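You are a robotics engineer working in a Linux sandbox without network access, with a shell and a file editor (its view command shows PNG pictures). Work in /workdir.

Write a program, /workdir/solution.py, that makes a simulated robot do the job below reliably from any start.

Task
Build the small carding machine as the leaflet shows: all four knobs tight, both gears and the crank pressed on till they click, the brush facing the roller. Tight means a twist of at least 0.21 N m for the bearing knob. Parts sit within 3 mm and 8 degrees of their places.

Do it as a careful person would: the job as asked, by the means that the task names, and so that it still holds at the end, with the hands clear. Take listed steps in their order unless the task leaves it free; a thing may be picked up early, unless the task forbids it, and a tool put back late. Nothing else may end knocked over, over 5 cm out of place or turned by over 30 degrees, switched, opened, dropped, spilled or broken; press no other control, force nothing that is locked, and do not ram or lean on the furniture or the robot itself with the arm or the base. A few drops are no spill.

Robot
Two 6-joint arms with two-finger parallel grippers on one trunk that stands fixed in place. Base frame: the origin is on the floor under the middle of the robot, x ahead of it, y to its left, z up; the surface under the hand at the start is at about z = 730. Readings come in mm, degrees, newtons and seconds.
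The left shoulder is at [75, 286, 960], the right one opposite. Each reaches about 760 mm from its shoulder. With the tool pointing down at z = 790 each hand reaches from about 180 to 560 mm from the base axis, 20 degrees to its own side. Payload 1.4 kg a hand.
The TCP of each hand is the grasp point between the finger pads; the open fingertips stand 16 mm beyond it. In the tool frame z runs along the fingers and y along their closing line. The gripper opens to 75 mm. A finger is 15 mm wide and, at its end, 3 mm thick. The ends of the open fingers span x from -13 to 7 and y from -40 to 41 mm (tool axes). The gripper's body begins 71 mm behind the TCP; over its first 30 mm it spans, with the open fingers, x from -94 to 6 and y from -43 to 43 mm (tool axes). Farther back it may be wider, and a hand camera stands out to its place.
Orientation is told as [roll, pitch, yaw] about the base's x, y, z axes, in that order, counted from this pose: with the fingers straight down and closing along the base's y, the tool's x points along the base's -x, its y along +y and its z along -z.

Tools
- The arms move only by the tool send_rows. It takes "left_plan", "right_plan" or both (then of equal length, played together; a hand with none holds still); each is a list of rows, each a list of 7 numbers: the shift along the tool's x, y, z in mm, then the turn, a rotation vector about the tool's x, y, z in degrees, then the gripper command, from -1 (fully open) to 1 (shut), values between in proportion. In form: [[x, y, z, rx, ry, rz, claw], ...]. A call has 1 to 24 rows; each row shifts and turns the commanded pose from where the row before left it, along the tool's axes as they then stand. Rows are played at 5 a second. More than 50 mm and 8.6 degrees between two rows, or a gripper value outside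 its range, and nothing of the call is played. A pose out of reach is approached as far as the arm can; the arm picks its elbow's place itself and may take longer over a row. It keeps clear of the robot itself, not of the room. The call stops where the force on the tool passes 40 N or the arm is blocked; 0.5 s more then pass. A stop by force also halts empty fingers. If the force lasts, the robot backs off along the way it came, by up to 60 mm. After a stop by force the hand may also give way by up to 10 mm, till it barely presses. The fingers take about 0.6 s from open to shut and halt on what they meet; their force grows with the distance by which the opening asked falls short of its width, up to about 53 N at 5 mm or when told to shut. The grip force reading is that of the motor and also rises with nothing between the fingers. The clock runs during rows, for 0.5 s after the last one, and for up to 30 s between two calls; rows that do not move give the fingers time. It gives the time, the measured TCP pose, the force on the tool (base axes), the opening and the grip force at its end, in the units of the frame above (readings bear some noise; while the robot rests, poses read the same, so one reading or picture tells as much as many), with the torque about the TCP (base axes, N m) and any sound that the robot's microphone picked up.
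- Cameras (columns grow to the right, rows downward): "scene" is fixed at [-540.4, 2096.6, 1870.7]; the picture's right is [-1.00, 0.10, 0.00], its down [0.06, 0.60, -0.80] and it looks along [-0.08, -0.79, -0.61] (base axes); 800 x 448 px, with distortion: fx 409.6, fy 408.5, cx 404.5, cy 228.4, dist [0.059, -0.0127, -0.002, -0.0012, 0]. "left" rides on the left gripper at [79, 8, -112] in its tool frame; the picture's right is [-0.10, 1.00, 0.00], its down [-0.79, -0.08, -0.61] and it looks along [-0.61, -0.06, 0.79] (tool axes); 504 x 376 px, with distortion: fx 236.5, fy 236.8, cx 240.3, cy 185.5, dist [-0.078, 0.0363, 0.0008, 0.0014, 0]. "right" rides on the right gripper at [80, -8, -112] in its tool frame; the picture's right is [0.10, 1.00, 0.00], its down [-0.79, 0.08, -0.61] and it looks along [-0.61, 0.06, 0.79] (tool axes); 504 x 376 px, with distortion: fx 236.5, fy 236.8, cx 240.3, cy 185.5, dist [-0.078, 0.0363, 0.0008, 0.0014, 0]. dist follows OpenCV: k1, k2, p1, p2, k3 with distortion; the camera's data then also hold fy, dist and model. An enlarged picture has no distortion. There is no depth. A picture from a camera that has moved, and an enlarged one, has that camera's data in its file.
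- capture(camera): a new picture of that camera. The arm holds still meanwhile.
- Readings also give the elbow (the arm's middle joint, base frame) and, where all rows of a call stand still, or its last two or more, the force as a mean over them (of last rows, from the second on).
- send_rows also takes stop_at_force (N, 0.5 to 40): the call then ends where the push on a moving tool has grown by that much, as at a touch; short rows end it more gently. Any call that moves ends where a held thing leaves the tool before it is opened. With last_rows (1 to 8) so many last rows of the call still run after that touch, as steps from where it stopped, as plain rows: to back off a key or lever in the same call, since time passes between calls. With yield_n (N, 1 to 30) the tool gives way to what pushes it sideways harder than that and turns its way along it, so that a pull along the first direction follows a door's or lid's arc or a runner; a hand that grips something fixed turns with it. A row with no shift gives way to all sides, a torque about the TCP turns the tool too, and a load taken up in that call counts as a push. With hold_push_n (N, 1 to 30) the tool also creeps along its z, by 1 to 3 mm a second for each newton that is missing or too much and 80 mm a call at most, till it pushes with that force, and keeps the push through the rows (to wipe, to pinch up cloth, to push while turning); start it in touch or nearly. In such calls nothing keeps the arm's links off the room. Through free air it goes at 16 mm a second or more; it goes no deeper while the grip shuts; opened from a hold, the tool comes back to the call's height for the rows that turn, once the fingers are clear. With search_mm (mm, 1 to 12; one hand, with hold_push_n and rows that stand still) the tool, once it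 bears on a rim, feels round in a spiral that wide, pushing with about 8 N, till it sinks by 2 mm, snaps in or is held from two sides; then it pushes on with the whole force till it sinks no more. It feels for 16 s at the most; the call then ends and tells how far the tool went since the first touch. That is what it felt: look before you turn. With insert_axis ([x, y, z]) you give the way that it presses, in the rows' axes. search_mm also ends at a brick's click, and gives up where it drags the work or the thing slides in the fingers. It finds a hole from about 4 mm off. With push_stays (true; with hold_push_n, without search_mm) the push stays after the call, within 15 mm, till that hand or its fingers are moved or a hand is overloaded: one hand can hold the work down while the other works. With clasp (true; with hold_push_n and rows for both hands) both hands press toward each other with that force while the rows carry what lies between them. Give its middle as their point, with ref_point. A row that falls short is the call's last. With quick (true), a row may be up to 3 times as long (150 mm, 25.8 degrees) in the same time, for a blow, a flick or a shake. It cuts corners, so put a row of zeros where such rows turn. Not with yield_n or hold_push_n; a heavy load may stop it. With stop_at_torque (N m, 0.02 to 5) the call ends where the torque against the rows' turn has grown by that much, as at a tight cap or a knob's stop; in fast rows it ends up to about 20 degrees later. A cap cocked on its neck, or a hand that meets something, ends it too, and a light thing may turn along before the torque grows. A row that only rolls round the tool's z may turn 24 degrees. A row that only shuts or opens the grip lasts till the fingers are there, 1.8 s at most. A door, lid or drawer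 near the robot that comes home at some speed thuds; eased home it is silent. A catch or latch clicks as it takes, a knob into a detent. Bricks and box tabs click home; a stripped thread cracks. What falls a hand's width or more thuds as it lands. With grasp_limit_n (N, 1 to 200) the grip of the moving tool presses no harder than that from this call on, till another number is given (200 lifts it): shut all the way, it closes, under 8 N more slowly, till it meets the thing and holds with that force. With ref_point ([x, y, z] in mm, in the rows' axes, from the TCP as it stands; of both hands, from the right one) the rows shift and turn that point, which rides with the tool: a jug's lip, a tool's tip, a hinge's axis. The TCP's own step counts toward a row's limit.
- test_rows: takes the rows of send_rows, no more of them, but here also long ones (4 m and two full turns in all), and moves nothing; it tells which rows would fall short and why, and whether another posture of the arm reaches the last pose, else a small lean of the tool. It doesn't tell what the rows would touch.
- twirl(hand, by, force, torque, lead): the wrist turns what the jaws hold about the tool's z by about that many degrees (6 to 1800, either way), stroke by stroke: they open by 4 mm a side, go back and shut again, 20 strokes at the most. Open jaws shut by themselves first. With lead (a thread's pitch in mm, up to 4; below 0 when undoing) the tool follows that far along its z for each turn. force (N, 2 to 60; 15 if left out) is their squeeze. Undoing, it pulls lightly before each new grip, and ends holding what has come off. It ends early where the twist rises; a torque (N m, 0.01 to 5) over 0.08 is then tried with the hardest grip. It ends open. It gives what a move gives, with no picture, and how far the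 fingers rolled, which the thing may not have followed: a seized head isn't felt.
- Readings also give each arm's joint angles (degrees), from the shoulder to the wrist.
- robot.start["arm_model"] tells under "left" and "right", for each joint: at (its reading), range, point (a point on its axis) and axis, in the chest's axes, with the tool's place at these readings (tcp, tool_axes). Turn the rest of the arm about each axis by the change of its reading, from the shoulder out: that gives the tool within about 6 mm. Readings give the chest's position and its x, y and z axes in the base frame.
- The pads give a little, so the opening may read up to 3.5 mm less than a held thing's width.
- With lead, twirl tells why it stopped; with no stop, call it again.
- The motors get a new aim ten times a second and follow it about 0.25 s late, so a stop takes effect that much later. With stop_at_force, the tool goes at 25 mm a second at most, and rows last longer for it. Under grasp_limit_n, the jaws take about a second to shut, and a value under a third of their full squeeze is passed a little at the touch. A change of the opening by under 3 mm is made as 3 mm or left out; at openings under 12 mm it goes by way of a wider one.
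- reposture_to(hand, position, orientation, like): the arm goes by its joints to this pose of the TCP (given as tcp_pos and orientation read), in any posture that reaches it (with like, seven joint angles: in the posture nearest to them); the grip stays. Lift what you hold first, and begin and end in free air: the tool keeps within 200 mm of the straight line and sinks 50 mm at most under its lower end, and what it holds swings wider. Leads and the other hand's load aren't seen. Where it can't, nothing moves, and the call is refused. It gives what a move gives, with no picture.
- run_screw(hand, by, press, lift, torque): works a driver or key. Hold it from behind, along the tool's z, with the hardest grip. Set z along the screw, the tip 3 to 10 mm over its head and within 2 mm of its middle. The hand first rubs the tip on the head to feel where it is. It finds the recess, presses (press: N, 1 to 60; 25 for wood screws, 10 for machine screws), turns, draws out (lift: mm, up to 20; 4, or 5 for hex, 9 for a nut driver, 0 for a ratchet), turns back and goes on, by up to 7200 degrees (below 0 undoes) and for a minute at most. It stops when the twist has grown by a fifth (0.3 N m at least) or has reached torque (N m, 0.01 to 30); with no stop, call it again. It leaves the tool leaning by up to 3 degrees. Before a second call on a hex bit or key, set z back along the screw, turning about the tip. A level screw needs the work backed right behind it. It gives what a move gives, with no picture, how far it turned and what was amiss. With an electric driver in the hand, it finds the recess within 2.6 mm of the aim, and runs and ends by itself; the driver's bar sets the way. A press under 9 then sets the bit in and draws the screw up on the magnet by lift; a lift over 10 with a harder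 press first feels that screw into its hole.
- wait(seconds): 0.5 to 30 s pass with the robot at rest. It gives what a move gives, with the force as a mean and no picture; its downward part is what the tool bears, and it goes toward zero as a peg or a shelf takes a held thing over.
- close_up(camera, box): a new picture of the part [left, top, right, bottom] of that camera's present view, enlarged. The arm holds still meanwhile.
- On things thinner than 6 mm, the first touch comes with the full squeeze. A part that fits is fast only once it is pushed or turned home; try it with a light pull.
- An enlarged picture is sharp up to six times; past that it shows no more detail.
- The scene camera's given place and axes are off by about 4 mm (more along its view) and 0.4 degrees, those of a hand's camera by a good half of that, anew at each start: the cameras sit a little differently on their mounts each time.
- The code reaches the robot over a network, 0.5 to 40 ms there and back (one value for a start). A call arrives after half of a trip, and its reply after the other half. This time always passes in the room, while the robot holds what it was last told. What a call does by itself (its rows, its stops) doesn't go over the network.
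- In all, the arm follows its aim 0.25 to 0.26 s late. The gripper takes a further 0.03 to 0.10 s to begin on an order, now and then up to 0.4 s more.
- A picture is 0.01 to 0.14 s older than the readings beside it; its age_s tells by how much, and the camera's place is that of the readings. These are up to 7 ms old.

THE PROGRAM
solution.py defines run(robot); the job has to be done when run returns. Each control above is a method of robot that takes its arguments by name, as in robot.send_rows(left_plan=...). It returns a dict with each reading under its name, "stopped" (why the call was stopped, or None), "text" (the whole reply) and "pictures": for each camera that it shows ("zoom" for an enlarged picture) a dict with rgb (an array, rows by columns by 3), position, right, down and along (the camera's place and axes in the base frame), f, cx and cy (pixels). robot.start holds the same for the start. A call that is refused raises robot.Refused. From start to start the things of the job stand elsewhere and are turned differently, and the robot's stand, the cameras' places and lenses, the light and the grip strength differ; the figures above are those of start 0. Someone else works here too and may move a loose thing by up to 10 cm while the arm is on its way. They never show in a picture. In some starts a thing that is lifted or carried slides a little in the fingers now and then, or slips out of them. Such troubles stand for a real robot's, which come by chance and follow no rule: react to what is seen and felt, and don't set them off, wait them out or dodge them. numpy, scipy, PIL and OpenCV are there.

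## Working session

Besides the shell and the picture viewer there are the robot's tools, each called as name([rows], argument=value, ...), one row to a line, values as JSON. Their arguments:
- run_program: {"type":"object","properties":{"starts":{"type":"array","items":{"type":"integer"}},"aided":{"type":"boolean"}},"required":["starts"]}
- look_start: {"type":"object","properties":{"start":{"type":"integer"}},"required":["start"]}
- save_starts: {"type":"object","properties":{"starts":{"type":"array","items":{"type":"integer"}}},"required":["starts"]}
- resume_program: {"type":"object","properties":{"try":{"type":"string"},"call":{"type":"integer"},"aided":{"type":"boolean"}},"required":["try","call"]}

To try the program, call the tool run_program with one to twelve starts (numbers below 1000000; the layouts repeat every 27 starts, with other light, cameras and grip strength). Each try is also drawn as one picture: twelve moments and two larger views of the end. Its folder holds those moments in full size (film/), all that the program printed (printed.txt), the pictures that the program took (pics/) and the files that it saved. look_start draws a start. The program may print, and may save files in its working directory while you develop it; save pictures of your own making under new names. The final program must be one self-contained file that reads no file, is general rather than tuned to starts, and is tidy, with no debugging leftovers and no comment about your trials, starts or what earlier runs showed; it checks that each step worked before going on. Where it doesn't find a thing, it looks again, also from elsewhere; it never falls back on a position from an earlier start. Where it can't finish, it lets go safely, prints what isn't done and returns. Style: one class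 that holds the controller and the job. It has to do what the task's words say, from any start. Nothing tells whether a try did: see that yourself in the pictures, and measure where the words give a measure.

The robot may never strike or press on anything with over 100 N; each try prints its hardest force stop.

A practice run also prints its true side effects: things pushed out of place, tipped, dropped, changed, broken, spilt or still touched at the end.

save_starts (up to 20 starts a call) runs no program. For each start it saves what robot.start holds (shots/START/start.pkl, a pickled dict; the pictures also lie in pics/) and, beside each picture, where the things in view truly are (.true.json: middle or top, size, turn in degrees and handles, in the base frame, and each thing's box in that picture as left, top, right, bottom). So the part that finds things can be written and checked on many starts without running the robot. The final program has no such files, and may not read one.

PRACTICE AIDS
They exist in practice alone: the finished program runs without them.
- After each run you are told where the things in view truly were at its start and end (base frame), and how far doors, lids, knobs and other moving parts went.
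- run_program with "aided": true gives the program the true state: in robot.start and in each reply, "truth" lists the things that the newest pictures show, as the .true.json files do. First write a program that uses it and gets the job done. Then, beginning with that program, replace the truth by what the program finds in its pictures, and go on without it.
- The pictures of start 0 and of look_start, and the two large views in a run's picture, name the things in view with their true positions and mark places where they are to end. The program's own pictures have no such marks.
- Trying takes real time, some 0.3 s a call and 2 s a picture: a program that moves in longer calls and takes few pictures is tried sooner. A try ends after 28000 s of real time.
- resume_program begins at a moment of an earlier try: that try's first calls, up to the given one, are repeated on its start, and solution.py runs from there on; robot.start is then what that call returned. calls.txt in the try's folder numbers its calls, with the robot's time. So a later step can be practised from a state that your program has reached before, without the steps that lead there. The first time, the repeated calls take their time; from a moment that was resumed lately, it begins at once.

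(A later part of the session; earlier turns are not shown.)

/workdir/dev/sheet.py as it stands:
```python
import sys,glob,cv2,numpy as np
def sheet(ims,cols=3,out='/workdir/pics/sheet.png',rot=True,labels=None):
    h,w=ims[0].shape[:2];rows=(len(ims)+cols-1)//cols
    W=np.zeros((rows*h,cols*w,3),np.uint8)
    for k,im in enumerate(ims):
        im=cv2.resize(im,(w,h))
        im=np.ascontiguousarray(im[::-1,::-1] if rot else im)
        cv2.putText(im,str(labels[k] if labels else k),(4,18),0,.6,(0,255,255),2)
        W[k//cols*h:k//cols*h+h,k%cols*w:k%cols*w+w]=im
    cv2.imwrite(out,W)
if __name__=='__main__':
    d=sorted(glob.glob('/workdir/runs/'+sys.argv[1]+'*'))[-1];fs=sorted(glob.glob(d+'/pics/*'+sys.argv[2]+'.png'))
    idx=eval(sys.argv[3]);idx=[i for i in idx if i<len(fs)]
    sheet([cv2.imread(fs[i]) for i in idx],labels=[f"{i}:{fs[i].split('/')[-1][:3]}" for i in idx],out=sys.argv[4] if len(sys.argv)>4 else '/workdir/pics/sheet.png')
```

```bash
cd /workdir; cat dev/kin.py dev/base.py dev/measure.py dev/m1.py dev/truth.py
```

```text
import numpy as np
from scipy.spatial.transform import Rotation as Rot
np.set_printoptions(precision=2,suppress=True,linewidth=160)
DOWN=np.diag([-1.,1.,-1.])
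def rx(a):
    c,s=np.cos(np.radians(a)),np.sin(np.radians(a));return np.array([[1,0,0],[0,c,-s],[0,s,c]])
def ry(a):
    c,s=np.cos(np.radians(a)),np.sin(np.radians(a));return np.array([[c,0,s],[0,1,0],[-s,0,c]])
def rz(a):
    c,s=np.cos(np.radians(a)),np.sin(np.radians(a));return np.array([[c,-s,0],[s,c,0],[0,0,1]])
def pose(R,p):
    T=np.eye(4);T[:3,:3]=R;T[:3,3]=p;return T
def ori2R(o): return rz(o[2])@ry(o[1])@rx(o[0])@DOWN
def R2ori(R): return Rot.from_matrix(R@DOWN).as_euler('xyz',degrees=True)
LO=np.array([-148,-88,2,-88,2,-118.]);HI=np.array([173,118,175,88,178,118.])
T0=np.array([[0,0,1],[0,1,0],[-1,0,0.]])
SG={'left':1,'right':-1}
def fk(hand,q,all=False):
    s=SG[hand]
    R=rz(-s*q[0]);p=np.array([60,300*s,960.])+R@[20,0,0];P=[p]
    R=R@ry(q[1]);p=p+R@[0,0,264];P.append(p)
    R=R@ry(q[2]-90);p=p+R@[245,0,60];P.append(p)
    R=R@ry(q[3]);p=p+R@[74,0,0];P.append(p)
    R=R@rz(s*(q[4]-90))@rx(-s*q[5]);p=p+R@[166.3,0,-44];P.append(p)
    T=pose(R@T0,p)
    return (T,np.array(P)) if all else T
def ik(hand,T):
    """joint angles, and stretch (1=straight arm)"""
    s=SG[hand];R=T[:3,:3]@T0.T
    W=T[:3,3]-R@[166.3,0,-44]-[60,300*s,960]
    az=np.degrees(np.arctan2(W[1],W[0]));M=rz(-az)@R
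    pitch=np.degrees(np.arctan2(-M[2,0],M[0,0]));yaw=np.degrees(np.arcsin(np.clip(M[1,0],-1,1)))
    N=rz(-yaw)@ry(-pitch)@M;roll=np.degrees(np.arctan2(N[2,1],N[1,1]))
    r=np.hypot(W[0],W[1])-20-74*np.cos(np.radians(pitch));z=W[2]+74*np.sin(np.radians(pitch))
    L1,L2=264,np.hypot(245,60);d=np.hypot(r,z)
    c=np.clip((L1*L1+d*d-L2*L2)/(2*L1*d),-1,1);q2=np.degrees(np.arctan2(r,z)-np.arccos(c))
    e=np.degrees(np.arccos(np.clip((d*d-L1*L1-L2*L2)/(2*L1*L2),-1,1)))
    q3=e+np.degrees(np.arctan2(60,245))
    q4=pitch-q2-(q3-90)
    return np.array([-s*az,q2,q3,q4,90+s*yaw,-s*roll]),d/(L1+L2)
def margin(hand,T):
    q,st=ik(hand,T)
    return min(np.min(q-LO),np.min(HI-q),(1-st)*516/1.5)
if __name__=='__main__':
    import pickle
    for s in range(4):
        st=pickle.load(open(f'/workdir/shots/{s}/start.pkl','rb'))
        for h in SG:
            q=np.delete(st[h+'_joint angles'],2);T=fk(h,q)
            print(T[:3,3],st[h+'_tcp_pos'],R2ori(T[:3,:3]),st[h+'_orientation'],ik(h,T)[0]-q)
    print(ik('right',pose(ori2R([-0.6,-22.4,0.5]),[488.0,-127.8,1049.5])))
    print(ik('right',pose(ori2R([-1.9,-62.1,1.5]),[620.4,-52.4,1107.7])))
import sys,pickle
sys.path.insert(0,'/workdir/dev')
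from kin import *
def look_pose(hand,cam_pos,target,roll=0,row=110):
    """tool pose such that camera at cam_pos sees target in the free half"""
    a=np.array(target,float)-cam_pos;a/=np.linalg.norm(a)
    az=np.degrees(np.arctan2(a[1],a[0]));el=np.degrees(np.arccos(-a[2]))
    off=37.7+np.degrees(np.arctan((row-185.5)/236.5))
    R=rz(az)@ry(-(el-off))@DOWN
    return pose(R,np.array(cam_pos)-R@[80,8*SG[hand],-112])
class Bot:
    def __init__(s,robot):
        s.robot=robot;s.r=robot.start;s.cmd={h:s.T(h) for h in SG};s.grip={h:-1 for h in SG};s.shots=[]
    def T(s,h): return pose(ori2R(s.r[h+'_orientation']),s.r[h+'_tcp_pos'])
    def rows(s,h,Ts):
        rows=[];A=s.cmd[h]
        for B in Ts:
            D=np.linalg.inv(A)@B
            rows.append([float(x) for x in D[:3,3]]+[float(x) for x in Rot.from_matrix(D[:3,:3]).as_rotvec(degrees=True)]+[s.grip[h]]);A=B
        return rows
    def send(s,h,Ts,**kw):
        for i in range(0,len(Ts),24):
            s.r=s.robot.send_rows(**{h+'_plan':s.rows(h,Ts[i:i+24])},**kw);s.cmd[h]=Ts[i:i+24][-1]
            if s.r['stopped'] or 'out of reach' in s.r['text']:
                print('STOP',s.r['stopped'],s.r['text'].split('right_elbow')[1].split('chest')[0]);s.cmd[h]=s.T(h);return False
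        return True
    def line(s,h,T,step=25,turn=5,**kw):
        A=s.cmd[h];rv=Rot.from_matrix(A[:3,:3].T@T[:3,:3]).as_rotvec(degrees=True);d=T[:3,3]-A[:3,3]
        n=int(max(np.linalg.norm(d)/step,np.linalg.norm(rv)/turn))+1
        return s.send(h,[pose(A[:3,:3]@Rot.from_rotvec(rv*k/n,degrees=True).as_matrix(),A[:3,3]+d*k/n) for k in range(1,n+1)],**kw)
    def joint(s,h,T,step=30,turn=6):
        a=ik(h,s.cmd[h])[0];b=ik(h,T)[0]
        if margin(h,T)<0: print('UNREACHABLE',h,T[:3,3],b,ik(h,T)[1]);return False
        n=1
        while True:
            Ts=[fk(h,a+(b-a)*k/n) for k in range(n+1)]
            if all(np.linalg.norm(A[:3,3]-B[:3,3])<step and np.degrees(Rot.from_matrix(A[:3,:3].T@B[:3,:3]).magnitude())<turn for A,B in zip(Ts,Ts[1:])): break
            n+=1
        return s.send(h,Ts[1:])
    def err(s,h,tag=''):
        T=s.T(h);C=s.cmd[h]
        print(tag,h,'pos',T[:3,3],'err',T[:3,3]-C[:3,3],'dq',ik(h,T)[0]-ik(h,C)[0],'F',s.r[h+'_ft_force'],s.r[h+'_moment'])
    def keep(s,h,q,key):
        p=dict(q['pictures'][key]);p['tool']=s.T(h) if h in SG else None;p['hand']=h;p['truth']=q.get('truth');s.shots.append(p);return p
    def cap(s,h): return s.keep(h,s.robot.capture(camera=h),h)
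    def zoom(s,h,box): return s.keep(h,s.robot.close_up(camera=h,box=[int(b) for b in box]),'zoom')
    def save(s,n='shots.pkl'): pickle.dump(s.shots,open(n,'wb'))
def proj(p,X):
    X=np.atleast_2d(np.array(X,float))-p['position'];c=np.c_[X@p['right'],X@p['down'],X@p['along']];x=c[:,0]/c[:,2];y=c[:,1]/c[:,2]
    if 'dist' in p:
        k1,k2,p1,p2,k3=p['dist'];r=x*x+y*y;g=1+k1*r+k2*r*r
        x,y=x*g+2*p1*x*y+p2*(r+2*x*x),y*g+p1*(r+2*y*y)+2*p2*x*y
    return np.c_[p['f']*x+p['cx'],p.get('fy',p['f'])*y+p['cy']]
"""dev only: bundle adjustment of primitive dimensions on edges"""
from base import *
import cv2,scipy.sparse as sp,scipy.sparse.linalg as spl
def B(n,x0,x1,y0,y1,z0,z1): return [n,-1,np.array([x0,y0,z0],float),np.array([x1,y1,z1],float)]
def C(n,ax,a,b,r,t0,t1):
    lo=np.zeros(3);hi=np.zeros(3);o=[i for i in range(3) if i!=ax]
    lo[o]=[a-r,b-r];hi[o]=[a+r,b+r];lo[ax]=t0;hi[ax]=t1;return [n,ax,lo,hi]
def cast(prims,o,P):
    d=P-o;best=np.full(len(P),np.inf)
    with np.errstate(all='ignore'):
      for n,ax,lo,hi in prims:
        lo,hi=np.minimum(lo,hi),np.maximum(lo,hi)
        a=(lo-o)/d;b=(hi-o)/d;t0=np.minimum(a,b);t1=np.maximum(a,b)
        if ax<0: tn=t0.max(1);tf=t1.min(1)
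        else:
            k=[i for i in range(3) if i!=ax];c=(lo+hi)[k]/2;r=(hi-lo)[k].mean()/2;e=o[k]-c;dd=d[:,k]
            A=(dd*dd).sum(1);Bq=dd@e;q=np.sqrt(Bq*Bq-A*(e@e-r*r))
            tn=np.maximum((-Bq-q)/A,t0[:,ax]);tf=np.minimum((-Bq+q)/A,t1[:,ax])
        hit=(tn<tf-0.3/np.linalg.norm(d,axis=1))&(tn>0) if (hi-lo).min()>.5 else np.zeros(len(P),bool)
        best=np.where(hit,np.minimum(best,tn),best)
    return best
def samples(pr,o,step):
    n,ax,lo,hi=pr;U=[];D=[];s=hi-lo
    if ax<0:
        for a in range(3):
            if s[a]<1.5: continue
            k=[i for i in range(3) if i!=a];m=int(s[a]/step)+1;t=(np.arange(m)+.5)/m
            t=t[(t*s[a]>.8)&((1-t)*s[a]>.8)]
            for i in (0,1):
                for j in (0,1):
                    u=np.zeros((len(t),3));u[:,a]=t;u[:,k]=[i,j];U.append(u);D.append(np.tile(np.eye(3)[a],(len(t),1)))
    else:
        k=[i for i in range(3) if i!=ax];r=s[k].mean()/2;m=max(12,int(6.28*r/step));ph=np.arange(m)*2*np.pi/m
        for e in (0,1) if s[ax]>.5 else (0,):
            u=np.zeros((m,3));u[:,k]=.5+.5*np.c_[np.cos(ph),np.sin(ph)];u[:,ax]=e;d=np.zeros((m,3));d[:,k]=np.c_[-np.sin(ph),np.cos(ph)];U.append(u);D.append(d)
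        v=o[k]-(lo+hi)[k]/2;L=np.linalg.norm(v)
        if L>r and s[ax]>1.5:
            m=int(s[ax]/step)+1
            for sg in (1,-1):
                ph=np.arctan2(v[1],v[0])+sg*np.arccos(r/L);u=np.zeros((m,3));u[:,k]=.5+.5*np.array([np.cos(ph),np.sin(ph)]);u[:,ax]=(np.arange(m)+.5)/m;U.append(u);D.append(np.tile(np.eye(3)[ax],(m,1)))
    return np.vstack(U),np.vstack(D)
def camT(p):
    u,_,v=np.linalg.svd(np.c_[p['right'],p['down'],p['along']]);return pose(u@v,p['position'])
def pj(p,T,X):
    return proj(dict(p,position=T[:3,3],right=T[:3,0],down=T[:3,1],along=T[:3,2]),X)
def handmask(p):
    m=np.zeros(p['rgb'].shape[:2],np.uint8)
    if p.get('tool') is None or p['hand']=='scene': return m
    T=p['tool']
    for s in (1,-1):
        P=np.array([[x,s*(36+y),z] for x,y,z in [(9,0,19),(9,7,19),(-9,0,19),(-9,7,19),(9,0,-70),(9,30,-70),(9,30,-50),(-60,0,-36),(-60,25,-36),(-96,0,-54),(-96,30,-54)]])
        u=proj(p,P@T[:3,:3].T+T[:3,3]);cv2.fillConvexPoly(m,cv2.convexHull(np.clip(u,-9000,9000).astype(np.int32)),1)
    P=np.array([[x,y,z] for x in(-96,9) for y in (-65,65) for z in (-60,-110)]);u=proj(p,P@T[:3,:3].T+T[:3,3]);cv2.fillConvexPoly(m,cv2.convexHull(np.clip(u,-9000,9000).astype(np.int32)),1)
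    return m
def observe(p,T,prims,rng,steppx=7):
    o=T[:3,3];I=[];U=[];D=[];P=[]
    for i,pr in enumerate(prims):
        if pr[0].startswith('_'): continue
        dist=np.linalg.norm((pr[2]+pr[3])/2-o);u,d=samples(pr,o,max(.8,steppx*dist/p['f']));I.append(np.full(len(u),i));U.append(u);D.append(d);P.append(pr[2]+u*(pr[3]-pr[2]))
    I=np.concatenate(I);U=np.vstack(U);D=np.vstack(D);P=np.vstack(P)
    c=(P-o)@T[:3,:3];x=pj(p,T,P);H,W=p['rgb'].shape[:2]
    k=(c[:,2]>20)&(np.hypot(c[:,0],c[:,1])<1.5*c[:,2])&(x[:,0]>4)&(x[:,0]<W-5)&(x[:,1]>4)&(x[:,1]<H-5);I,U,D,P,x=I[k],U[k],D[k],P[k],x[k]
    if 'mask' not in p: p['mask']=handmask(p);p['g']=np.sqrt(p['rgb'].astype(np.float32)+8)
    k=((1-cast(prims,o,P))*np.linalg.norm(P-o,axis=1)<.6)&(p['mask'][x[:,1].astype(int),x[:,0].astype(int)]==0);I,U,D,P,x=I[k],U[k],D[k],P[k],x[k]
    if len(I)<5: return None
    t=pj(p,T,P+.1*D)-x;t/=np.linalg.norm(t,axis=1)[:,None];n=np.c_[-t[:,1],t[:,0]]
    s=np.arange(-rng-3,rng+3.01,.5);prof=0
    for a in (-2,-1,0,1,2):
        q=(x[:,None]+a*t[:,None]+s[None,:,None]*n[:,None]).astype(np.float32);prof=prof+cv2.remap(p['g'],q[...,0],q[...,1],1,borderMode=cv2.BORDER_REPLICATE)/5
    from scipy.ndimage import gaussian_filter1d as gf
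    g=np.linalg.norm(gf(prof,1.6,axis=1,order=1),axis=2)*2
    return I,U,P,x,n,s,g
def jac(p,T,P,n):
    x=pj(p,T,P);G=np.stack([((pj(p,T,P+.05*e)-x)*n).sum(1)/.05 for e in np.eye(3)],1)
    return G,np.c_[-G,-np.cross(P-T[:3,3],G)]
def peaks(s,g,pred,sig):
    pk=np.zeros_like(g,bool);pk[:,1:-1]=(g[:,1:-1]>g[:,2:])&(g[:,1:-1]>=g[:,:-2])
    st=g*g/(g*g+.35**2);w=pk*st*np.exp(-.5*((s[None]-pred[:,None])/sig)**2);j=w.argmax(1).clip(1,len(s)-2);r=np.arange(len(g))
    a,b,c=g[r,j-1],g[r,j],g[r,j+1];return s[j]+.5*np.clip(.5*(a-c)/np.minimum(a-2*b+c,-1e-6),-.5,.5),w[r,j]
def step(T,d): return pose(Rot.from_rotvec(d[3:]).as_matrix()@T[:3,:3],T[:3,3]+d[:3])
def coarse(p,T,prims,rng):
    ob=observe(p,T,prims,rng)
    if ob is None: return T
    I,U,P,x,n,s,g=ob;G,J=jac(p,T,P,n);st=g*g/(g*g+.6**2);r=np.random.default_rng(0)
    from scipy.ndimage import gaussian_filter1d as gf
    mid=P.mean(0)-T[:3,3];best=np.zeros(6);
    for sc,bl in ((1,6),(.4,4),(.2,3),(.1,2),(.05,1)):
        a=r.normal(size=(3000,6))*sc;tr=a[:,:3]*np.linalg.norm(mid)*rng/p['f']*.4;ro=a[:,3:]*.02
        Hh=best+np.c_[tr+np.cross(mid,ro),ro];Hh[0]=best
        sm=gf(st,bl,axis=1);sm-=sm.mean(1)[:,None];j=((Hh@J.T-s[0])*2).round().astype(int).clip(0,len(s)-1);best=Hh[sm[np.arange(len(sm))[None],j].sum(1).argmax()]
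    return step(T,best)
def bundle(pics,prims,iters,fixed={},sd=2.,vary=True):
    for sig in iters:
        rows=[];res=[];NP=len(prims)*6;N=NP+6*len(pics);Hs=np.zeros((N,N));gs=np.zeros(N);tot=[]
        for k,p in enumerate(pics):
            T=p['T'];ob=observe(p,T,prims,sig*2.5)
            if ob is None: continue
            I,U,P,x,n,s,g=ob;G,J=jac(p,T,P,n);e,w=peaks(s,g,np.zeros(len(I)),sig)
            A=np.zeros((len(I),N));r=np.arange(len(I))
            for a in range(3): A[r,I*6+a]=G[:,a]*(1-U[:,a]);A[r,I*6+3+a]=G[:,a]*U[:,a]
            k=p.get('grp',k);A[:,NP+6*k:NP+6*k+6]=J;A=sp.csr_matrix(A);w=w/(.5**2+(.25*np.linalg.norm(G,axis=1))**2)
            Hs+=(A.T@sp.diags(w)@A).toarray();gs+=A.T@(w*e);tot.append(np.sqrt((w*e*e).sum()/w.sum()))
        info=np.diag(Hs)[:NP].copy()
        for i,pr in enumerate(prims):
            if pr[1]>=0:
                k=[a for a in range(3) if a!=pr[1]];v=np.zeros(N);v[[i*6+k[0],i*6+3+k[1]]]=1;v[[i*6+3+k[0],i*6+k[1]]]=-1;Hs+=np.outer(v,v)*1e5
            if (pr[3]-pr[2]).min()<.5:
                a=(pr[3]-pr[2]).argmin();v=np.zeros(N);v[i*6+a]=1;v[i*6+3+a]=-1;Hs+=np.outer(v,v)*1e6
        d=np.r_[np.full(NP,1/sd**2 if vary else 1e8),np.tile([.01]*3+[300]*3,len(pics))]
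        for i,pr in enumerate(prims):
            for f,js in fixed.items():
                if pr[0].startswith(f): d[[i*6+j for j in js]]=1e8
        dx=np.linalg.solve(Hs+np.diag(d),gs)
        for i,pr in enumerate(prims): pr[2]=pr[2]+dx[i*6:i*6+3];pr[3]=pr[3]+dx[i*6+3:i*6+6]
        for k,p in enumerate(pics): k=p.get('grp',k);p['T']=step(p['T'],dx[NP+6*k:NP+6*k+6])
    print('rms',np.round(tot,2));return info
def show(prims,info=None,names=None):
    for i,(n,ax,lo,hi) in enumerate(prims):
        if names and not any(n.startswith(a) for a in names): continue
        f=lambda j,v:'%.1f%s'%(v,'?' if info is not None and info[i*6+j]<15 else '')
        if ax<0: print(n,' | '.join(f(a,lo[a])+' '+f(a+3,hi[a]) for a in range(3)))
        else:
            k=[a for a in range(3) if a!=ax];print(n,'c',((lo+hi)[k]/2).round(1),'r %.2f'%((hi-lo)[k].mean()/2),f(ax,lo[ax]),f(ax+3,hi[ax]))
def draw(p,prims,z=1):
    im=cv2.resize(p['rgb'][...,::-1],None,fx=z,fy=z);ob=observe(p,p['T'],prims,1,3)
    if ob:
        for u in ob[3]: im[int((u[1]+.5)*z),int((u[0]+.5)*z)]=(255,255,0)
    return im
from measure import *
from sheet import sheet
prims=[B('board',375,705,-470,410,730,739),B('pad',585,685,-193,138,739,743),B('base',583,687,-195,140,743,757),
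B('railN',586,604,-195,76,757,806),B('railF',666,684,-195,76,757,806),B('seat',616,654,38,114,757,787),B('socket',621,649,-189,-161,757,800),B('sockhole',629,641,-181,-169,800.02,800.04),
B('post',669,685,120,136,757,817),C('posthole',2,677,128,2.5,817.02,817.04),B('label',585.9,585.95,-180,-110,772,790)]
prims+=[C('stud',2,x,y,3,806,851.5) for x in (595,675) for y in (63,-153)]+[C('pin',2,635,y,3.3,787,795) for y in (104,49)]
prims+=[C('washer',2,410,y,11,747,751) for y in (-120,-170,-220,-270)]+[C('whole',2,410,y,4.5,751.02,751.04) for y in (-120,-170,-220,-270)]
prims+=[B('pickholder',474,496,-36,-14,739,790),C('pick',2,485,-25,7.5,790,838),B('brushholder',471,499,-157,-129,739,765),B('bhhole',479,491,-149,-137,765.02,765.04)]
prims+=[C('Ldrum',0,227.5,798,50,607,663),C('Lhub',0,227.5,798,13,606.5,606.6),C('Laxle',0,227.5,798,4,580,682),C('Ltip',0,227.5,798,3,552,580),C('Sdrum',0,-292.5,768,20,607,663),C('Shub',0,-292.5,768,13,606.5,606.6),C('Saxle',0,-292.5,768,4,580,682),C('Stip',0,-292.5,768,3,565,580)]
prims+=[B('Lcradle',590,600,215,240,739,794),B('Lcr1',590,600,215,222,794,801),B('Lcr2',590,600,233,240,794,801),B('Scradle',590,600,-305,-280,739,764),B('Scr1',590,600,-305,-298,764,771),B('Scr2',590,600,-287,-280,764,771),B('Scradle2',670,680,-305,-280,739,764)]
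prims+=[C('LG',0,223,798,58,470,480),C('LGhub',0,223,798,7,469.9,469.95),C('LGhole',0,223,798,3.5,469.85,469.88),B('LGh1',463,469,182,264,739,765),B('LGh2',481,487,182,264,739,765),C('SG',0,-231,759,19,480,490),C('SGhub',0,-231,759,7,479.9,479.95),B('SGh1',473,479,-251,-211,739,748),B('SGh2',491,497,-251,-211,739,748)]
prims+=[B('crholder',485,511,-326,-294,739,761),B('crarm',493,503,-316,-304,750,814),C('crhandle',0,-310,806,8,458,493)]
prims+=[B('riser',738,900,-250,190,800,810),B('leg',742,900,-240,-222,730,800),B('leg2',742,900,162,180,730,800)]
pics=[]
for run,off in (('008_start4',[-150,0,0]),('010_start11',[-150,0,0]),('009_start20',[0,50,0])):
    for i,p in enumerate(pickle.load(open(f'/workdir/runs/{run}/shots.pkl','rb'))):
        if p['hand']=='scene' and 'dist' in p: continue
        p['T']=camT(p);p['T'][:3,3]-=off;p['T0']=p['T'].copy();p['id']=(run,i);pics.append(p)
prev=None
for p in pics:
    if p['hand']!='scene' and 'dist' not in p: p['T']=prev['T']@np.linalg.inv(prev['T0'])@p['T0'];p['T']=coarse(p,p['T'],prims,8)
    else: p['T']=coarse(p,p['T'],prims,25)
    prev=p
    if 'dist' in p: bundle([p],prims,[2,1.5],vary=False)
pickle.dump((pics,prims),open('m1.pkl','wb'))
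sheet([draw(p,prims) for p in pics if 'dist' in p][:12],4)
import json,pickle,numpy as np
def things(s):
    seen={}
    for c in ['scene','left','right']:
        for t in json.load(open(f'/workdir/shots/{s}/pics/000_{c}.true.json'))['things']:
            seen[(t['name'],tuple(t['centre']))]=t
    return [seen[k] for k in sorted(seen)]
def offset(s):
    p=[t for t in things(s) if t['name']=='batt pick'][0]['centre'];return np.array([p[0]-485,p[1]+25,0])
if __name__=='__main__':
  for s in range(29):
    o=offset(s);T=things(s)
    f=lambda n:' '.join('(%d %d %d|%d %d)'%(t['centre'][0]-o[0],t['centre'][1]-o[1],t['centre'][2],t['yaw'],t['tilt']) for t in T if t['name']==n)
    print(s,'%d,%d'%tuple(o[:2]),'B',f('bearing block'),'C',f('bearing cap'),'ch',f('feed chute'),'br',f('packer brush'),'K',f('bearing knob').replace('|',' ').replace(' 0)',')'))
```

View /workdir/start0/pics/000_scene.png

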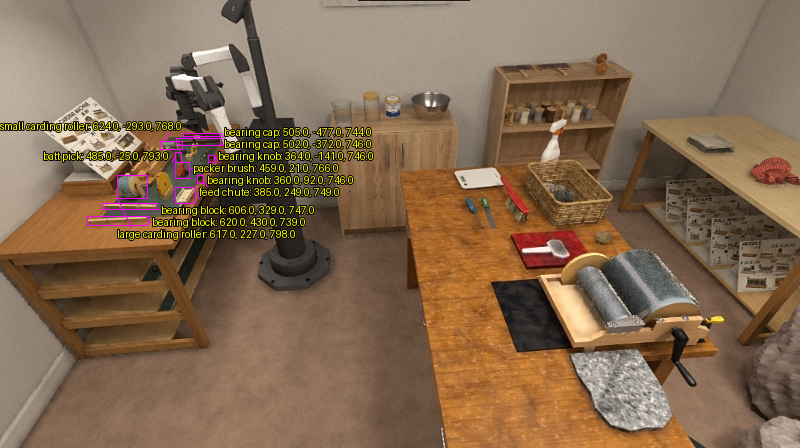

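```bash
cd /workdir; cat dev/m2.py dev/m3.py dev/sheet.py dev/feas.py; python3 dev/truth.py; cat solution.py; ls pics
```

```text
from measure import *
from sheet import sheet
pics,prims=pickle.load(open('m1.pkl','rb'))
for k,p in enumerate(pics):
    if k and ((p['hand']=='scene' and pics[k-1]['id'][0]==p['id'][0]) or (p['hand']!='scene' and 'dist' not in p)):
        q=pics[k-1];p['grp']=q['grp'];p['T']=q['T']@np.linalg.inv(q['T0'])@p['T0']
    else: p['grp']=k
# scene cams: use the widest picture
for run in ('010_start11','009_start20'):
    G=[p for p in pics if p['id'][0]==run];w=G[-1];T=coarse(w,w['T0'],prims,25)
    for p in G: p['T']=T.copy()
fixed={'washer':range(6),'board':range(6)}
bundle(pics,prims,[6,5,4,3],vary=False)
info=bundle(pics,prims,[5,5,4,4,3,3,3,2,2,2,1.5,1.5],fixed,sd=1.)
show(prims,info)
pickle.dump((pics,prims),open('m2.pkl','wb'))
Z=[p for p in pics if p['id'][0]=='010_start11'][:6]
sheet([draw(p,prims) for p in Z],2,rot=False)
from measure import *
from scipy.optimize import least_squares
pics,prims=pickle.load(open('m2.pkl','rb'))
for h in SG:
    P=[p for p in pics if p['hand']==h and 'dist' in p]
    E=[]
    for p in P:
        tool=p['tool'].copy();M=np.linalg.inv(tool)@camT(p);T=p['T'].copy();T[0,3]-=150;Tt=T@np.linalg.inv(M)
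        q=ik(h,tool)[0];p['q']=q;p['Tt']=Tt;p['M']=M
        print(h,q.round(0),'dpos',(Tt[:3,3]-tool[:3,3]).round(1),'drot',Rot.from_matrix(Tt[:3,:3]@tool[:3,:3].T).as_rotvec(degrees=True).round(1),'dq',(ik(h,Tt)[0]-q).round(1))
    def f(x):
        r=[]
        for p in P:
            T=fk(h,p['q']+x[:6])@pose(Rot.from_rotvec(x[9:12],degrees=True).as_matrix(),x[6:9])
            r+=list(T[:3,3]-p['Tt'][:3,3])+list(3*Rot.from_matrix(T[:3,:3]@p['Tt'][:3,:3].T).as_rotvec(degrees=True))
        return np.r_[r,x[6:9]/2,x[9:12]/.3]
    s=least_squares(f,np.zeros(12),loss='soft_l1');print(s.x);print(s.fun[:-6].reshape(-1,6).round(1))
print(P[0]['M'].round(4))
import sys,glob,cv2,numpy as np
def sheet(ims,cols=3,out='/workdir/pics/sheet.png',rot=True,labels=None):
    h,w=ims[0].shape[:2];rows=(len(ims)+cols-1)//cols
    W=np.zeros((rows*h,cols*w,3),np.uint8)
    for k,im in enumerate(ims):
        im=cv2.resize(im,(w,h))
        im=np.ascontiguousarray(im[::-1,::-1] if rot else im)
        cv2.putText(im,str(labels[k] if labels else k),(4,18),0,.6,(0,255,255),2)
        W[k//cols*h:k//cols*h+h,k%cols*w:k%cols*w+w]=im
    cv2.imwrite(out,W)
if __name__=='__main__':
    d=sorted(glob.glob('/workdir/runs/'+sys.argv[1]+'*'))[-1];fs=sorted(glob.glob(d+'/pics/*'+sys.argv[2]+'.png'))
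    idx=eval(sys.argv[3]);idx=[i for i in idx if i<len(fs)]
    sheet([cv2.imread(fs[i]) for i in idx],labels=[f"{i}:{fs[i].split('/')[-1][:3]}" for i in idx],out=sys.argv[4] if len(sys.argv)>4 else '/workdir/pics/sheet.png')
from kin import *
def RZ(a): return Rot.from_euler('z',np.atleast_1d(a)[:,None],degrees=True).as_matrix()
def RY(a): return Rot.from_euler('y',np.atleast_1d(a)[:,None],degrees=True).as_matrix()
def vik(s,R,p):
    X=R[:,:,2];Y=R[:,:,1];W=p-166.3*X-44*R[:,:,0]-[60,300*s,960]
    r=np.hypot(W[:,0],W[:,1]);e=W[:,:2]/r[:,None];rad=np.c_[e,0*r];n=np.c_[-e[:,1],e[:,0],0*r]
    pitch=np.arctan2(-X[:,2],(X*rad).sum(1));yaw=np.arcsin((X*n).sum(1).clip(-1,1))
    up=rad*np.sin(pitch)[:,None]+np.outer(np.cos(pitch),[0,0,1])
    roll=np.arctan2((Y*up).sum(1),(-R[:,:,0]*up).sum(1))
    a=r-20-74*np.cos(pitch);z=W[:,2]+74*np.sin(pitch);d=np.hypot(a,z);L1,L2=264,252.24
    q2=np.degrees(np.arctan2(a,z)-np.arccos(((L1*L1+d*d-L2*L2)/(2*L1*d)).clip(-1,1)))
    q3=np.degrees(np.arccos(((d*d-L1*L1-L2*L2)/(2*L1*L2)).clip(-1,1)))+13.76
    q=np.c_[-s*np.degrees(np.arctan2(e[:,1],e[:,0])),q2,q3,np.degrees(pitch)-q2-q3+90,90+s*np.degrees(yaw),-s*np.degrees(roll)]
    return q,516.2-d
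def ok(s,R,p):
    q,m=vik(s,R,p);jm=np.minimum(q-LO,HI-q);jm[:,4]-=12
    return np.where(jm.min(1)>6,m,-99)
def best(R,P,Fr,Fp,lifts=(0,)):
    out=[]
    for s in (1,-1):
        m=np.min([ok(s,Fr@R,(P+l)@Fr.T+Fp) for l in lifts],0);out.append(m.max())
    return max(out)
def grid(*a): return [g.ravel() for g in np.meshgrid(*a)]
def barop(x,z,smax=60):
    s,t,f=grid(np.arange(-smax,smax+1,20),np.arange(-30,43,6),[90,-90]);R=RZ(f)@RY(-t)@DOWN
    return R,np.c_[x+0*s,s,z+0*s]-12*R[:,:,2],[np.zeros(3),np.array([0,0,112-z+18])]
def roundop(x,y,z,tmax=42):
    a,t=grid(np.arange(-180,180,10),np.arange(0,tmax+1,6));R=RZ(a)@RY(-t)@DOWN
    return R,np.array([x,y,z])-12*R[:,:,2],[np.zeros(3),np.array([0,0,22])]
def discop(x,y,z,r,tm=66):
    t,f=grid(np.arange(-tm,tm+1,6),[90,-90]);R=RZ(f)@RY(-t)@DOWN
    return R,np.array([x,y,z])-(r+8)*R[:,:,2],[np.zeros(3),np.array([0,0,15])]
OPS=dict(barN=barop(-40,90),barF=barop(40,90),FR=roundop(40,-108,128),FL=roundop(40,108,128),LR=discop(0,-40,82,35,50),LG=discop(-58,40,82,45,60))
def evalf(dx,dy,mx=0,my=0,yaw=0):
    return {k:best(R,P,rz(yaw),np.array([635+dx+mx,-45+dy+my,739]),l) for k,(R,P,l) in OPS.items()}
if __name__=='__main__':
    T=pose(rz(20)@ry(-30)@rx(10)@DOWN,[500,100,850]);print(ik('left',T),vik(1,T[None,:3,:3],T[None,:3,3]))
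    for dx in (-150,-100,-50,0,50):
      for dy in (0,100,200):
        f=lambda d:' '.join('%4d'%v for v in d.values())
        print('%4d %3d'%(dx,dy),list(OPS) if (dx,dy)==(-150,0) else '','|',f(evalf(dx,dy)),'| -45:',f(evalf(dx,dy,-45)),'| -75:',f(evalf(dx,dy,-75)),'| -50,y20:',f(evalf(dx,dy,-50,0,20)),'| pickLR %d'%best(*discop(630,227.5,798,35,50)[:2],np.eye(3),np.array([dx,dy,0])))
0 0,0 B (606 329 747|-8 0) (620 430 739|0 90) C (502 -372 746|3 0) (505 -477 744|173 18) ch (385 249 749|-92 0) br (459 21 766|46 140) K (360 92 746 125) (364 -141 746 175) (512 207 755 -162)
1 -150,150 B (534 409 747|-2 0) (545 328 747|0 0) C (545 -436 746|0 0) (545 -388 746|0 0) ch (511 29 749|0 0) br (482 -104 756|37 53) K (401 242 755 120) (402 173 755 139) (545 95 755 -97)
2 0,0 B (458 424 739|-3 90) (545 328 747|0 0) C (476 -496 739|-4 90) (633 -417 746|1 0) ch (499 89 749|73 0) br (441 -130 768|-137 128) K (367 150 746 -74) (386 38 755 87) (419 225 755 32)
3 -150,50 B (521 436 738|0 0) (666 342 747|7 0) C (545 -388 746|0 0) (555 -478 744|-170 14) ch (485 75 749|-90 0) br (512 -83 758|78 90) K (377 57 755 -114) (410 226 755 -180) (546 3 755 8)
4 -150,0 B (460 319 747|-2 0) (480 387 747|-178 0) C (545 -388 746|0 0) (576 -481 745|22 8) ch (505 60 749|16 0) br (537 -256 766|-118 140) K (365 193 746 -34) (400 2 755 28) (549 -14 755 -101)
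5 -50,100 B (395 310 747|93 0) (512 409 747|-125 0) C (545 -388 746|0 0) (609 -423 746|179 0) ch (485 75 749|-90 0) br (541 -60 758|6 90) K (404 -10 755 149) (412 103 755 -139) (546 -198 755 155)
6 -100,150 B (486 403 747|7 0) (545 328 747|0 0) C (479 -465 746|-100 0) (669 -387 746|175 0) ch (485 75 749|-90 0) br (534 -126 763|48 90) K (389 279 755 4) (428 17 755 -178) (435 206 755 46)
7 -150,50 B (533 421 744|175 18) (545 328 747|0 0) C (492 -362 746|171 0) (545 -436 746|0 0) ch (413 222 749|-86 0) br (549 -76 758|174 71) K (472 -123 755 -32) (530 -179 755 -19) (538 71 755 13)
8 0,0 B (545 328 747|0 0) (625 401 747|-160 0) C (545 -436 746|0 0) (545 -388 746|0 0) ch (485 75 749|-90 0) br (543 -115 758|14 90) K (379 171 755 145) (428 244 755 -142) (513 273 755 83)
9 -150,50 B (544 417 746|22 9) (545 328 747|0 0) C (545 -388 746|0 0) (609 -429 746|-175 0) ch (485 75 749|-90 0) br (517 -189 756|16 53) K (383 132 755 117) (392 184 755 -116) (520 -75 755 -81)
10 -150,0 B (545 328 747|0 0) (613 397 747|-167 0) C (545 -388 746|0 0) (551 -478 745|-166 12) ch (444 83 749|-137 0) br (540 -102 758|-2 90) K (365 200 746 84) (415 191 755 81) (550 -154 755 178)
11 -150,0 B (545 328 747|0 0) (545 376 747|0 0) C (545 -388 746|0 0) (568 -428 746|-4 0) ch (485 75 749|-90 0) br (486 -145 773|89 16) K (367 115 746 -77) (415 251 755 -97) (514 188 755 150)
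12 -100,150 B (545 328 747|0 0) (545 376 747|0 0) C (545 -388 746|0 0) (589 -487 744|-28 6) ch (403 62 749|-44 0) br (489 -84 763|140 90) K (380 277 755 -65) (433 290 755 15) (549 127 755 -39)
13 -50,100 B (545 328 747|0 0) (545 376 747|0 0) C (584 -362 746|5 0) (594 -447 746|1 0) ch (485 75 749|-90 0) br (499 -94 763|126 90) K (429 196 755 -139) (524 -263 755 177) (548 -193 755 91)
14 -100,150 B (545 328 747|0 0) (599 420 746|158 8) C (471 -442 746|-3 0) (654 -371 746|-3 0) ch (452 92 749|149 0) br (537 -167 766|88 140) K (405 274 755 24) (462 -84 755 104) (553 -114 755 5)
15 -100,0 B (545 328 747|0 0) (545 376 747|0 0) C (545 -388 746|0 0) (580 -490 739|2 90) ch (485 75 749|-90 0) br (437 -40 756|178 53) K (376 243 755 -128) (404 150 755 -156) (545 -169 755 157)
16 -150,0 B (521 424 744|-171 13) (545 328 747|0 0) C (545 -436 746|0 0) (545 -388 746|0 0) ch (485 75 749|-90 0) br (536 -120 758|70 90) K (364 180 746 -106) (397 274 755 -115) (560 -70 752 -17 90)
17 -100,150 B (545 376 747|0 0) (634 433 739|176 90) C (539 -360 746|-5 0) (594 -484 739|0 90) ch (514 70 749|-52 0) br (521 -193 756|-53 53) K (406 30 755 42) (473 -83 755 88) (549 -43 755 -148)
18 50,150 B (497 385 747|179 0) (545 328 747|0 0) C (501 -483 744|12 11) (545 -388 746|0 0) ch (477 103 749|17 0) br (436 -73 758|-31 90) K (363 68 746 19) (398 222 755 -30) (512 -105 752 61 90)
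19 -50,200 B (545 328 747|0 0) (636 371 747|2 0) C (545 -388 746|0 0) (627 -450 746|170 0) ch (485 75 749|-90 0) br (486 -97 756|86 53) K (433 258 755 -79) (524 -226 755 45) (525 -20 755 -10)
20 0,50 B (545 328 747|0 0) (614 408 747|13 0) C (545 -388 746|0 0) (622 -489 739|180 90) ch (485 75 749|-90 0) br (526 -182 766|-84 140) K (366 117 746 103) (412 199 755 38) (547 30 755 72)
21 -100,150 B (545 328 747|0 0) (577 369 747|-178 0) C (545 -436 746|0 0) (545 -388 746|0 0) ch (501 109 749|-1 0) br (478 -127 777|-18 0) K (363 -193 746 178) (393 237 755 -11) (534 -220 755 -58)
22 -150,50 B (524 424 744|171 13) (545 328 747|0 0) C (545 -436 746|0 0) (545 -388 746|0 0) ch (464 95 749|-2 0) br (485 -143 777|-90 0) K (360 -179 746 163) (414 196 755 -121) (503 -73 755 92)
23 -150,0 B (545 328 747|0 0) (584 420 746|-159 9) C (485 -447 746|170 0) (545 -388 746|0 0) ch (485 75 749|-90 0) br (508 -194 767|-20 81) K (359 202 746 -54) (420 220 755 -74) (533 -229 755 157)
24 -50,50 B (545 328 747|0 0) (545 376 747|0 0) C (545 -436 746|0 0) (616 -363 746|-174 0) ch (485 75 749|-90 0) br (535 -105 756|-121 53) K (387 180 755 -22) (399 87 755 -2) (540 -63 755 40)
25 -150,100 B (465 405 747|177 0) (545 328 747|0 0) C (545 -436 746|0 0) (545 -388 746|0 0) ch (402 -45 749|13 0) br (485 -143 777|-90 0) K (536 26 755 -133) (542 -103 755 -4) (548 -203 755 107)
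26 -150,150 B (543 428 738|-3 0) (628 329 747|1 0) C (465 -474 746|86 4) (629 -473 745|-168 15) ch (505 58 749|-10 0) br (538 -65 766|20 140) K (366 23 746 31) (377 -48 755 96) (549 -122 755 -43)
27 0,0 B (606 329 747|-7 0) (620 430 739|0 90) C (502 -372 746|3 0) (505 -477 744|173 18) ch (385 249 749|-92 0) br (459 21 766|46 140) K (360 92 746 125) (364 -141 746 175) (512 207 755 -162)
28 -150,150 B (534 409 747|-2 0) (545 328 747|0 0) C (545 -436 746|0 0) (545 -388 746|0 0) ch (511 29 749|0 0) br (482 -104 756|37 53) K (401 242 755 120) (402 173 755 139) (545 95 755 -97)
import sys,os
sys.path.insert(0,'/workdir/dev')
from base import *
def run(robot):
    b=Bot(robot);h='left'
    p=robot.start['pictures']['scene']
    P=np.array([330,420,960.])
    v=P+[0,0,100]-p['position'];v/=np.linalg.norm(v)
    az=np.degrees(np.arctan2(v[1],v[0]));el=np.degrees(np.arcsin(-v[2]))
    R=rz(az+90)@rx(el)@DOWN
    for Rk,g in [(R,-1),(R@rz(-90),-1),(R@rz(-90),1),(R@rz(90),-0.4)]:
        b.grip[h]=g
        if not b.joint(h,pose(Rk,P)): continue
        b.r=robot.wait(seconds=1)
        for c,w in (([0,0,-100],134),):
            u=proj(p,b.T(h)[:3,:3]@c+P)[0];b.zoom('scene',[u[0]-w/2,u[1]-w*.28,u[0]+w/2,u[1]+w*.28]);b.shots[-1]['tool']=b.T(h)
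    b.save()
leaf.png
sheet.png
sheet2.png
```

View /workdir/pics/leaf.png

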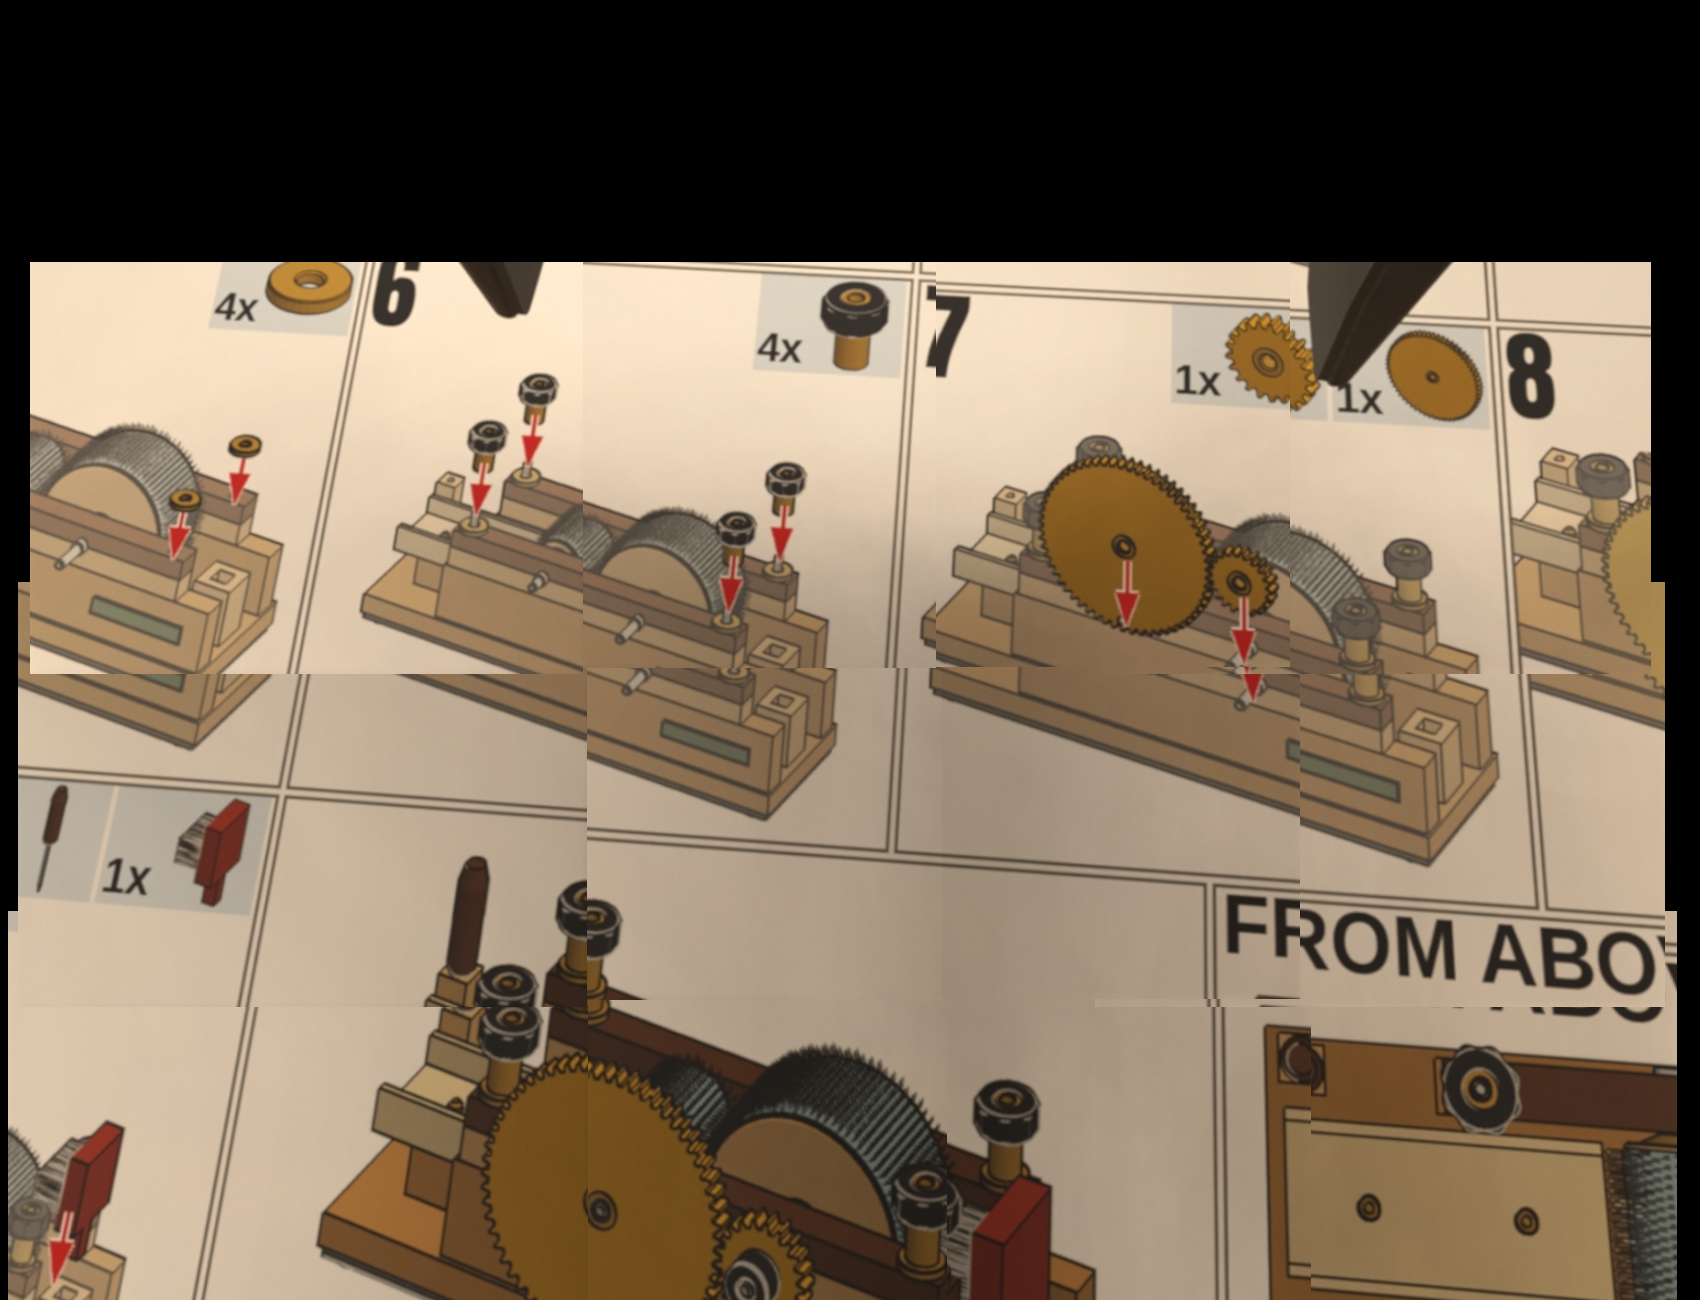

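```bash
cd /workdir; python3 dev/sheet.py 008 zoom 'range(12)'; ls runs/008_start4/pics | head -80; cat shots/0/pics/000_right.true.json | head -80
```

```text
000_left.json
000_left.png
000_right.json
000_right.png
000_scene.json
000_scene.png
005_right.json
005_right.png
006_zoom.json
006_zoom.png
009_right.json
009_right.png
010_zoom.json
010_zoom.png
014_right.json
014_right.png
015_zoom.json
015_zoom.png
019_right.json
019_right.png
020_zoom.json
020_zoom.png
023_right.json
023_right.png
024_zoom.json
024_zoom.png
028_right.json
028_right.png
029_zoom.json
029_zoom.png
033_right.json
033_right.png
034_zoom.json
034_zoom.png
038_right.json
038_right.png
039_zoom.json
039_zoom.png
043_right.json
043_right.png
044_zoom.json
044_zoom.png
047_right.json
047_right.png
048_zoom.json
048_zoom.png
052_right.json
052_right.png
053_zoom.json
053_zoom.png
058_left.json
058_left.png
059_zoom.json
059_zoom.png
062_left.json
062_left.png
063_zoom.json
063_zoom.png
067_left.json
067_left.png
068_zoom.json
068_zoom.png
072_left.json
072_left.png
073_zoom.json
073_zoom.png
076_left.json
076_left.png
077_zoom.json
077_zoom.png
081_left.json
081_left.png
082_zoom.json
082_zoom.png
086_left.json
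086_left.png
087_zoom.json
087_zoom.png
090_left.json
090_left.png
{"time_s": 0.0, "things": [{"name": "feed chute", "centre": [385.0, 249.0, 749.0], "size": [112.0, 52.0, 20.0], "yaw": -92.0, "tilt": 0, "foot_top_z": [739.0, 759.0], "box": [452, 105, 508, 142]}, {"name": "bearing block", "centre": [606.0, 329.0, 747.0], "size": [242.0, 18.0, 16.0], "yaw": -8.0, "tilt": 0, "foot_top_z": [739.0, 755.0], "box": [438, 169, 505, 223]}, {"name": "bearing cap", "centre": [502.0, -372.0, 746.0], "size": [242.0, 18.0, 14.0], "yaw": 3.0, "tilt": 0, "foot_top_z": [739.0, 753.0], "box": [126, 97, 161, 182]}, {"name": "brass washer", "centre": [410.0, -120.0, 749.0], "size": [22.0, 22.0, 4.0], "yaw": -90.0, "tilt": 0, "foot_top_z": [747.0, 751.0], "box": [285, 118, 298, 131]}, {"name": "brass washer", "centre": [410.0, -170.0, 749.0], "size": [22.0, 22.0, 4.0], "yaw": -90.0, "tilt": 0, "foot_top_z": [747.0, 751.0], "box": [256, 116, 269, 129]}, {"name": "bearing block", "centre": [620.0, 430.0, 739.0], "size": [242.0, 18.0, 16.0], "yaw": 0.0, "tilt": 90, "foot_top_z": [730.0, 748.0], "box": [451, 204, 501, 244]}, {"name": "bearing cap", "centre": [505.0, -477.0, 744.0], "size": [242.0, 18.0, 14.0], "yaw": 173.0, "tilt": 18, "foot_top_z": [730.0, 758.0], "box": [73, 97, 114, 206]}, {"name": "brass washer", "centre": [410.0, -220.0, 749.0], "size": [22.0, 22.0, 4.0], "yaw": -90.0, "tilt": 0, "foot_top_z": [747.0, 751.0], "box": [226, 114, 239, 128]}, {"name": "brass washer", "centre": [410.0, -270.0, 749.0], "size": [22.0, 22.0, 4.0], "yaw": -90.0, "tilt": 0, "foot_top_z": [747.0, 751.0], "box": [196, 113, 210, 127]}, {"name": "large carding roller", "centre": [617.0, 227.0, 798.0], "size": [109.0, 109.0, 130.0], "yaw": -90.0, "tilt": 90, "foot_top_z": [735.0, 861.0], "box": [392, 208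, 456, 259]}, {"name": "small carding roller", "centre": [624.0, -293.0, 768.0], "size": [49.0, 49.0, 117.0], "yaw": -90.0, "tilt": 90, "foot_top_z": [739.0, 796.0], "box": [183, 194, 206, 233]}, {"name": "packer brush", "centre": [459.0, 21.0, 766.0], "size": [39.0, 48.0, 76.0], "yaw": 46.0, "tilt": 140, "foot_top_z": [724.0, 808.0], "box": [344, 142, 381, 174]}, {"name": "batt pick", "centre": [485.0, -25.0, 793.0], "size": [15.0, 15.0, 104.0], "yaw": -90.0, "tilt": 0, "foot_top_z": [741.0, 845.0], "box": [335, 174, 353, 199]}, {"name": "bearing knob", "centre": [512.0, 207.0, 755.0], "size": [28.0, 28.0, 33.0], "yaw": -162.0, "tilt": 0, "foot_top_z": [739.0, 772.0], "box": [424, 173, 443, 191]}, {"name": "bearing knob", "centre": [360.0, 92.0, 746.0], "size": [28.0, 28.0, 33.0], "yaw": 125.0, "tilt": 0, "foot_top_z": [730.0, 763.0], "box": [410, 97, 436, 117]}, {"name": "bearing knob", "centre": [364.0, -141.0, 746.0], "size": [28.0, 28.0, 33.0], "yaw": 175.0, "tilt": 0, "foot_top_z": [730.0, 763.0], "box": [276, 88, 296, 109]}]}
```

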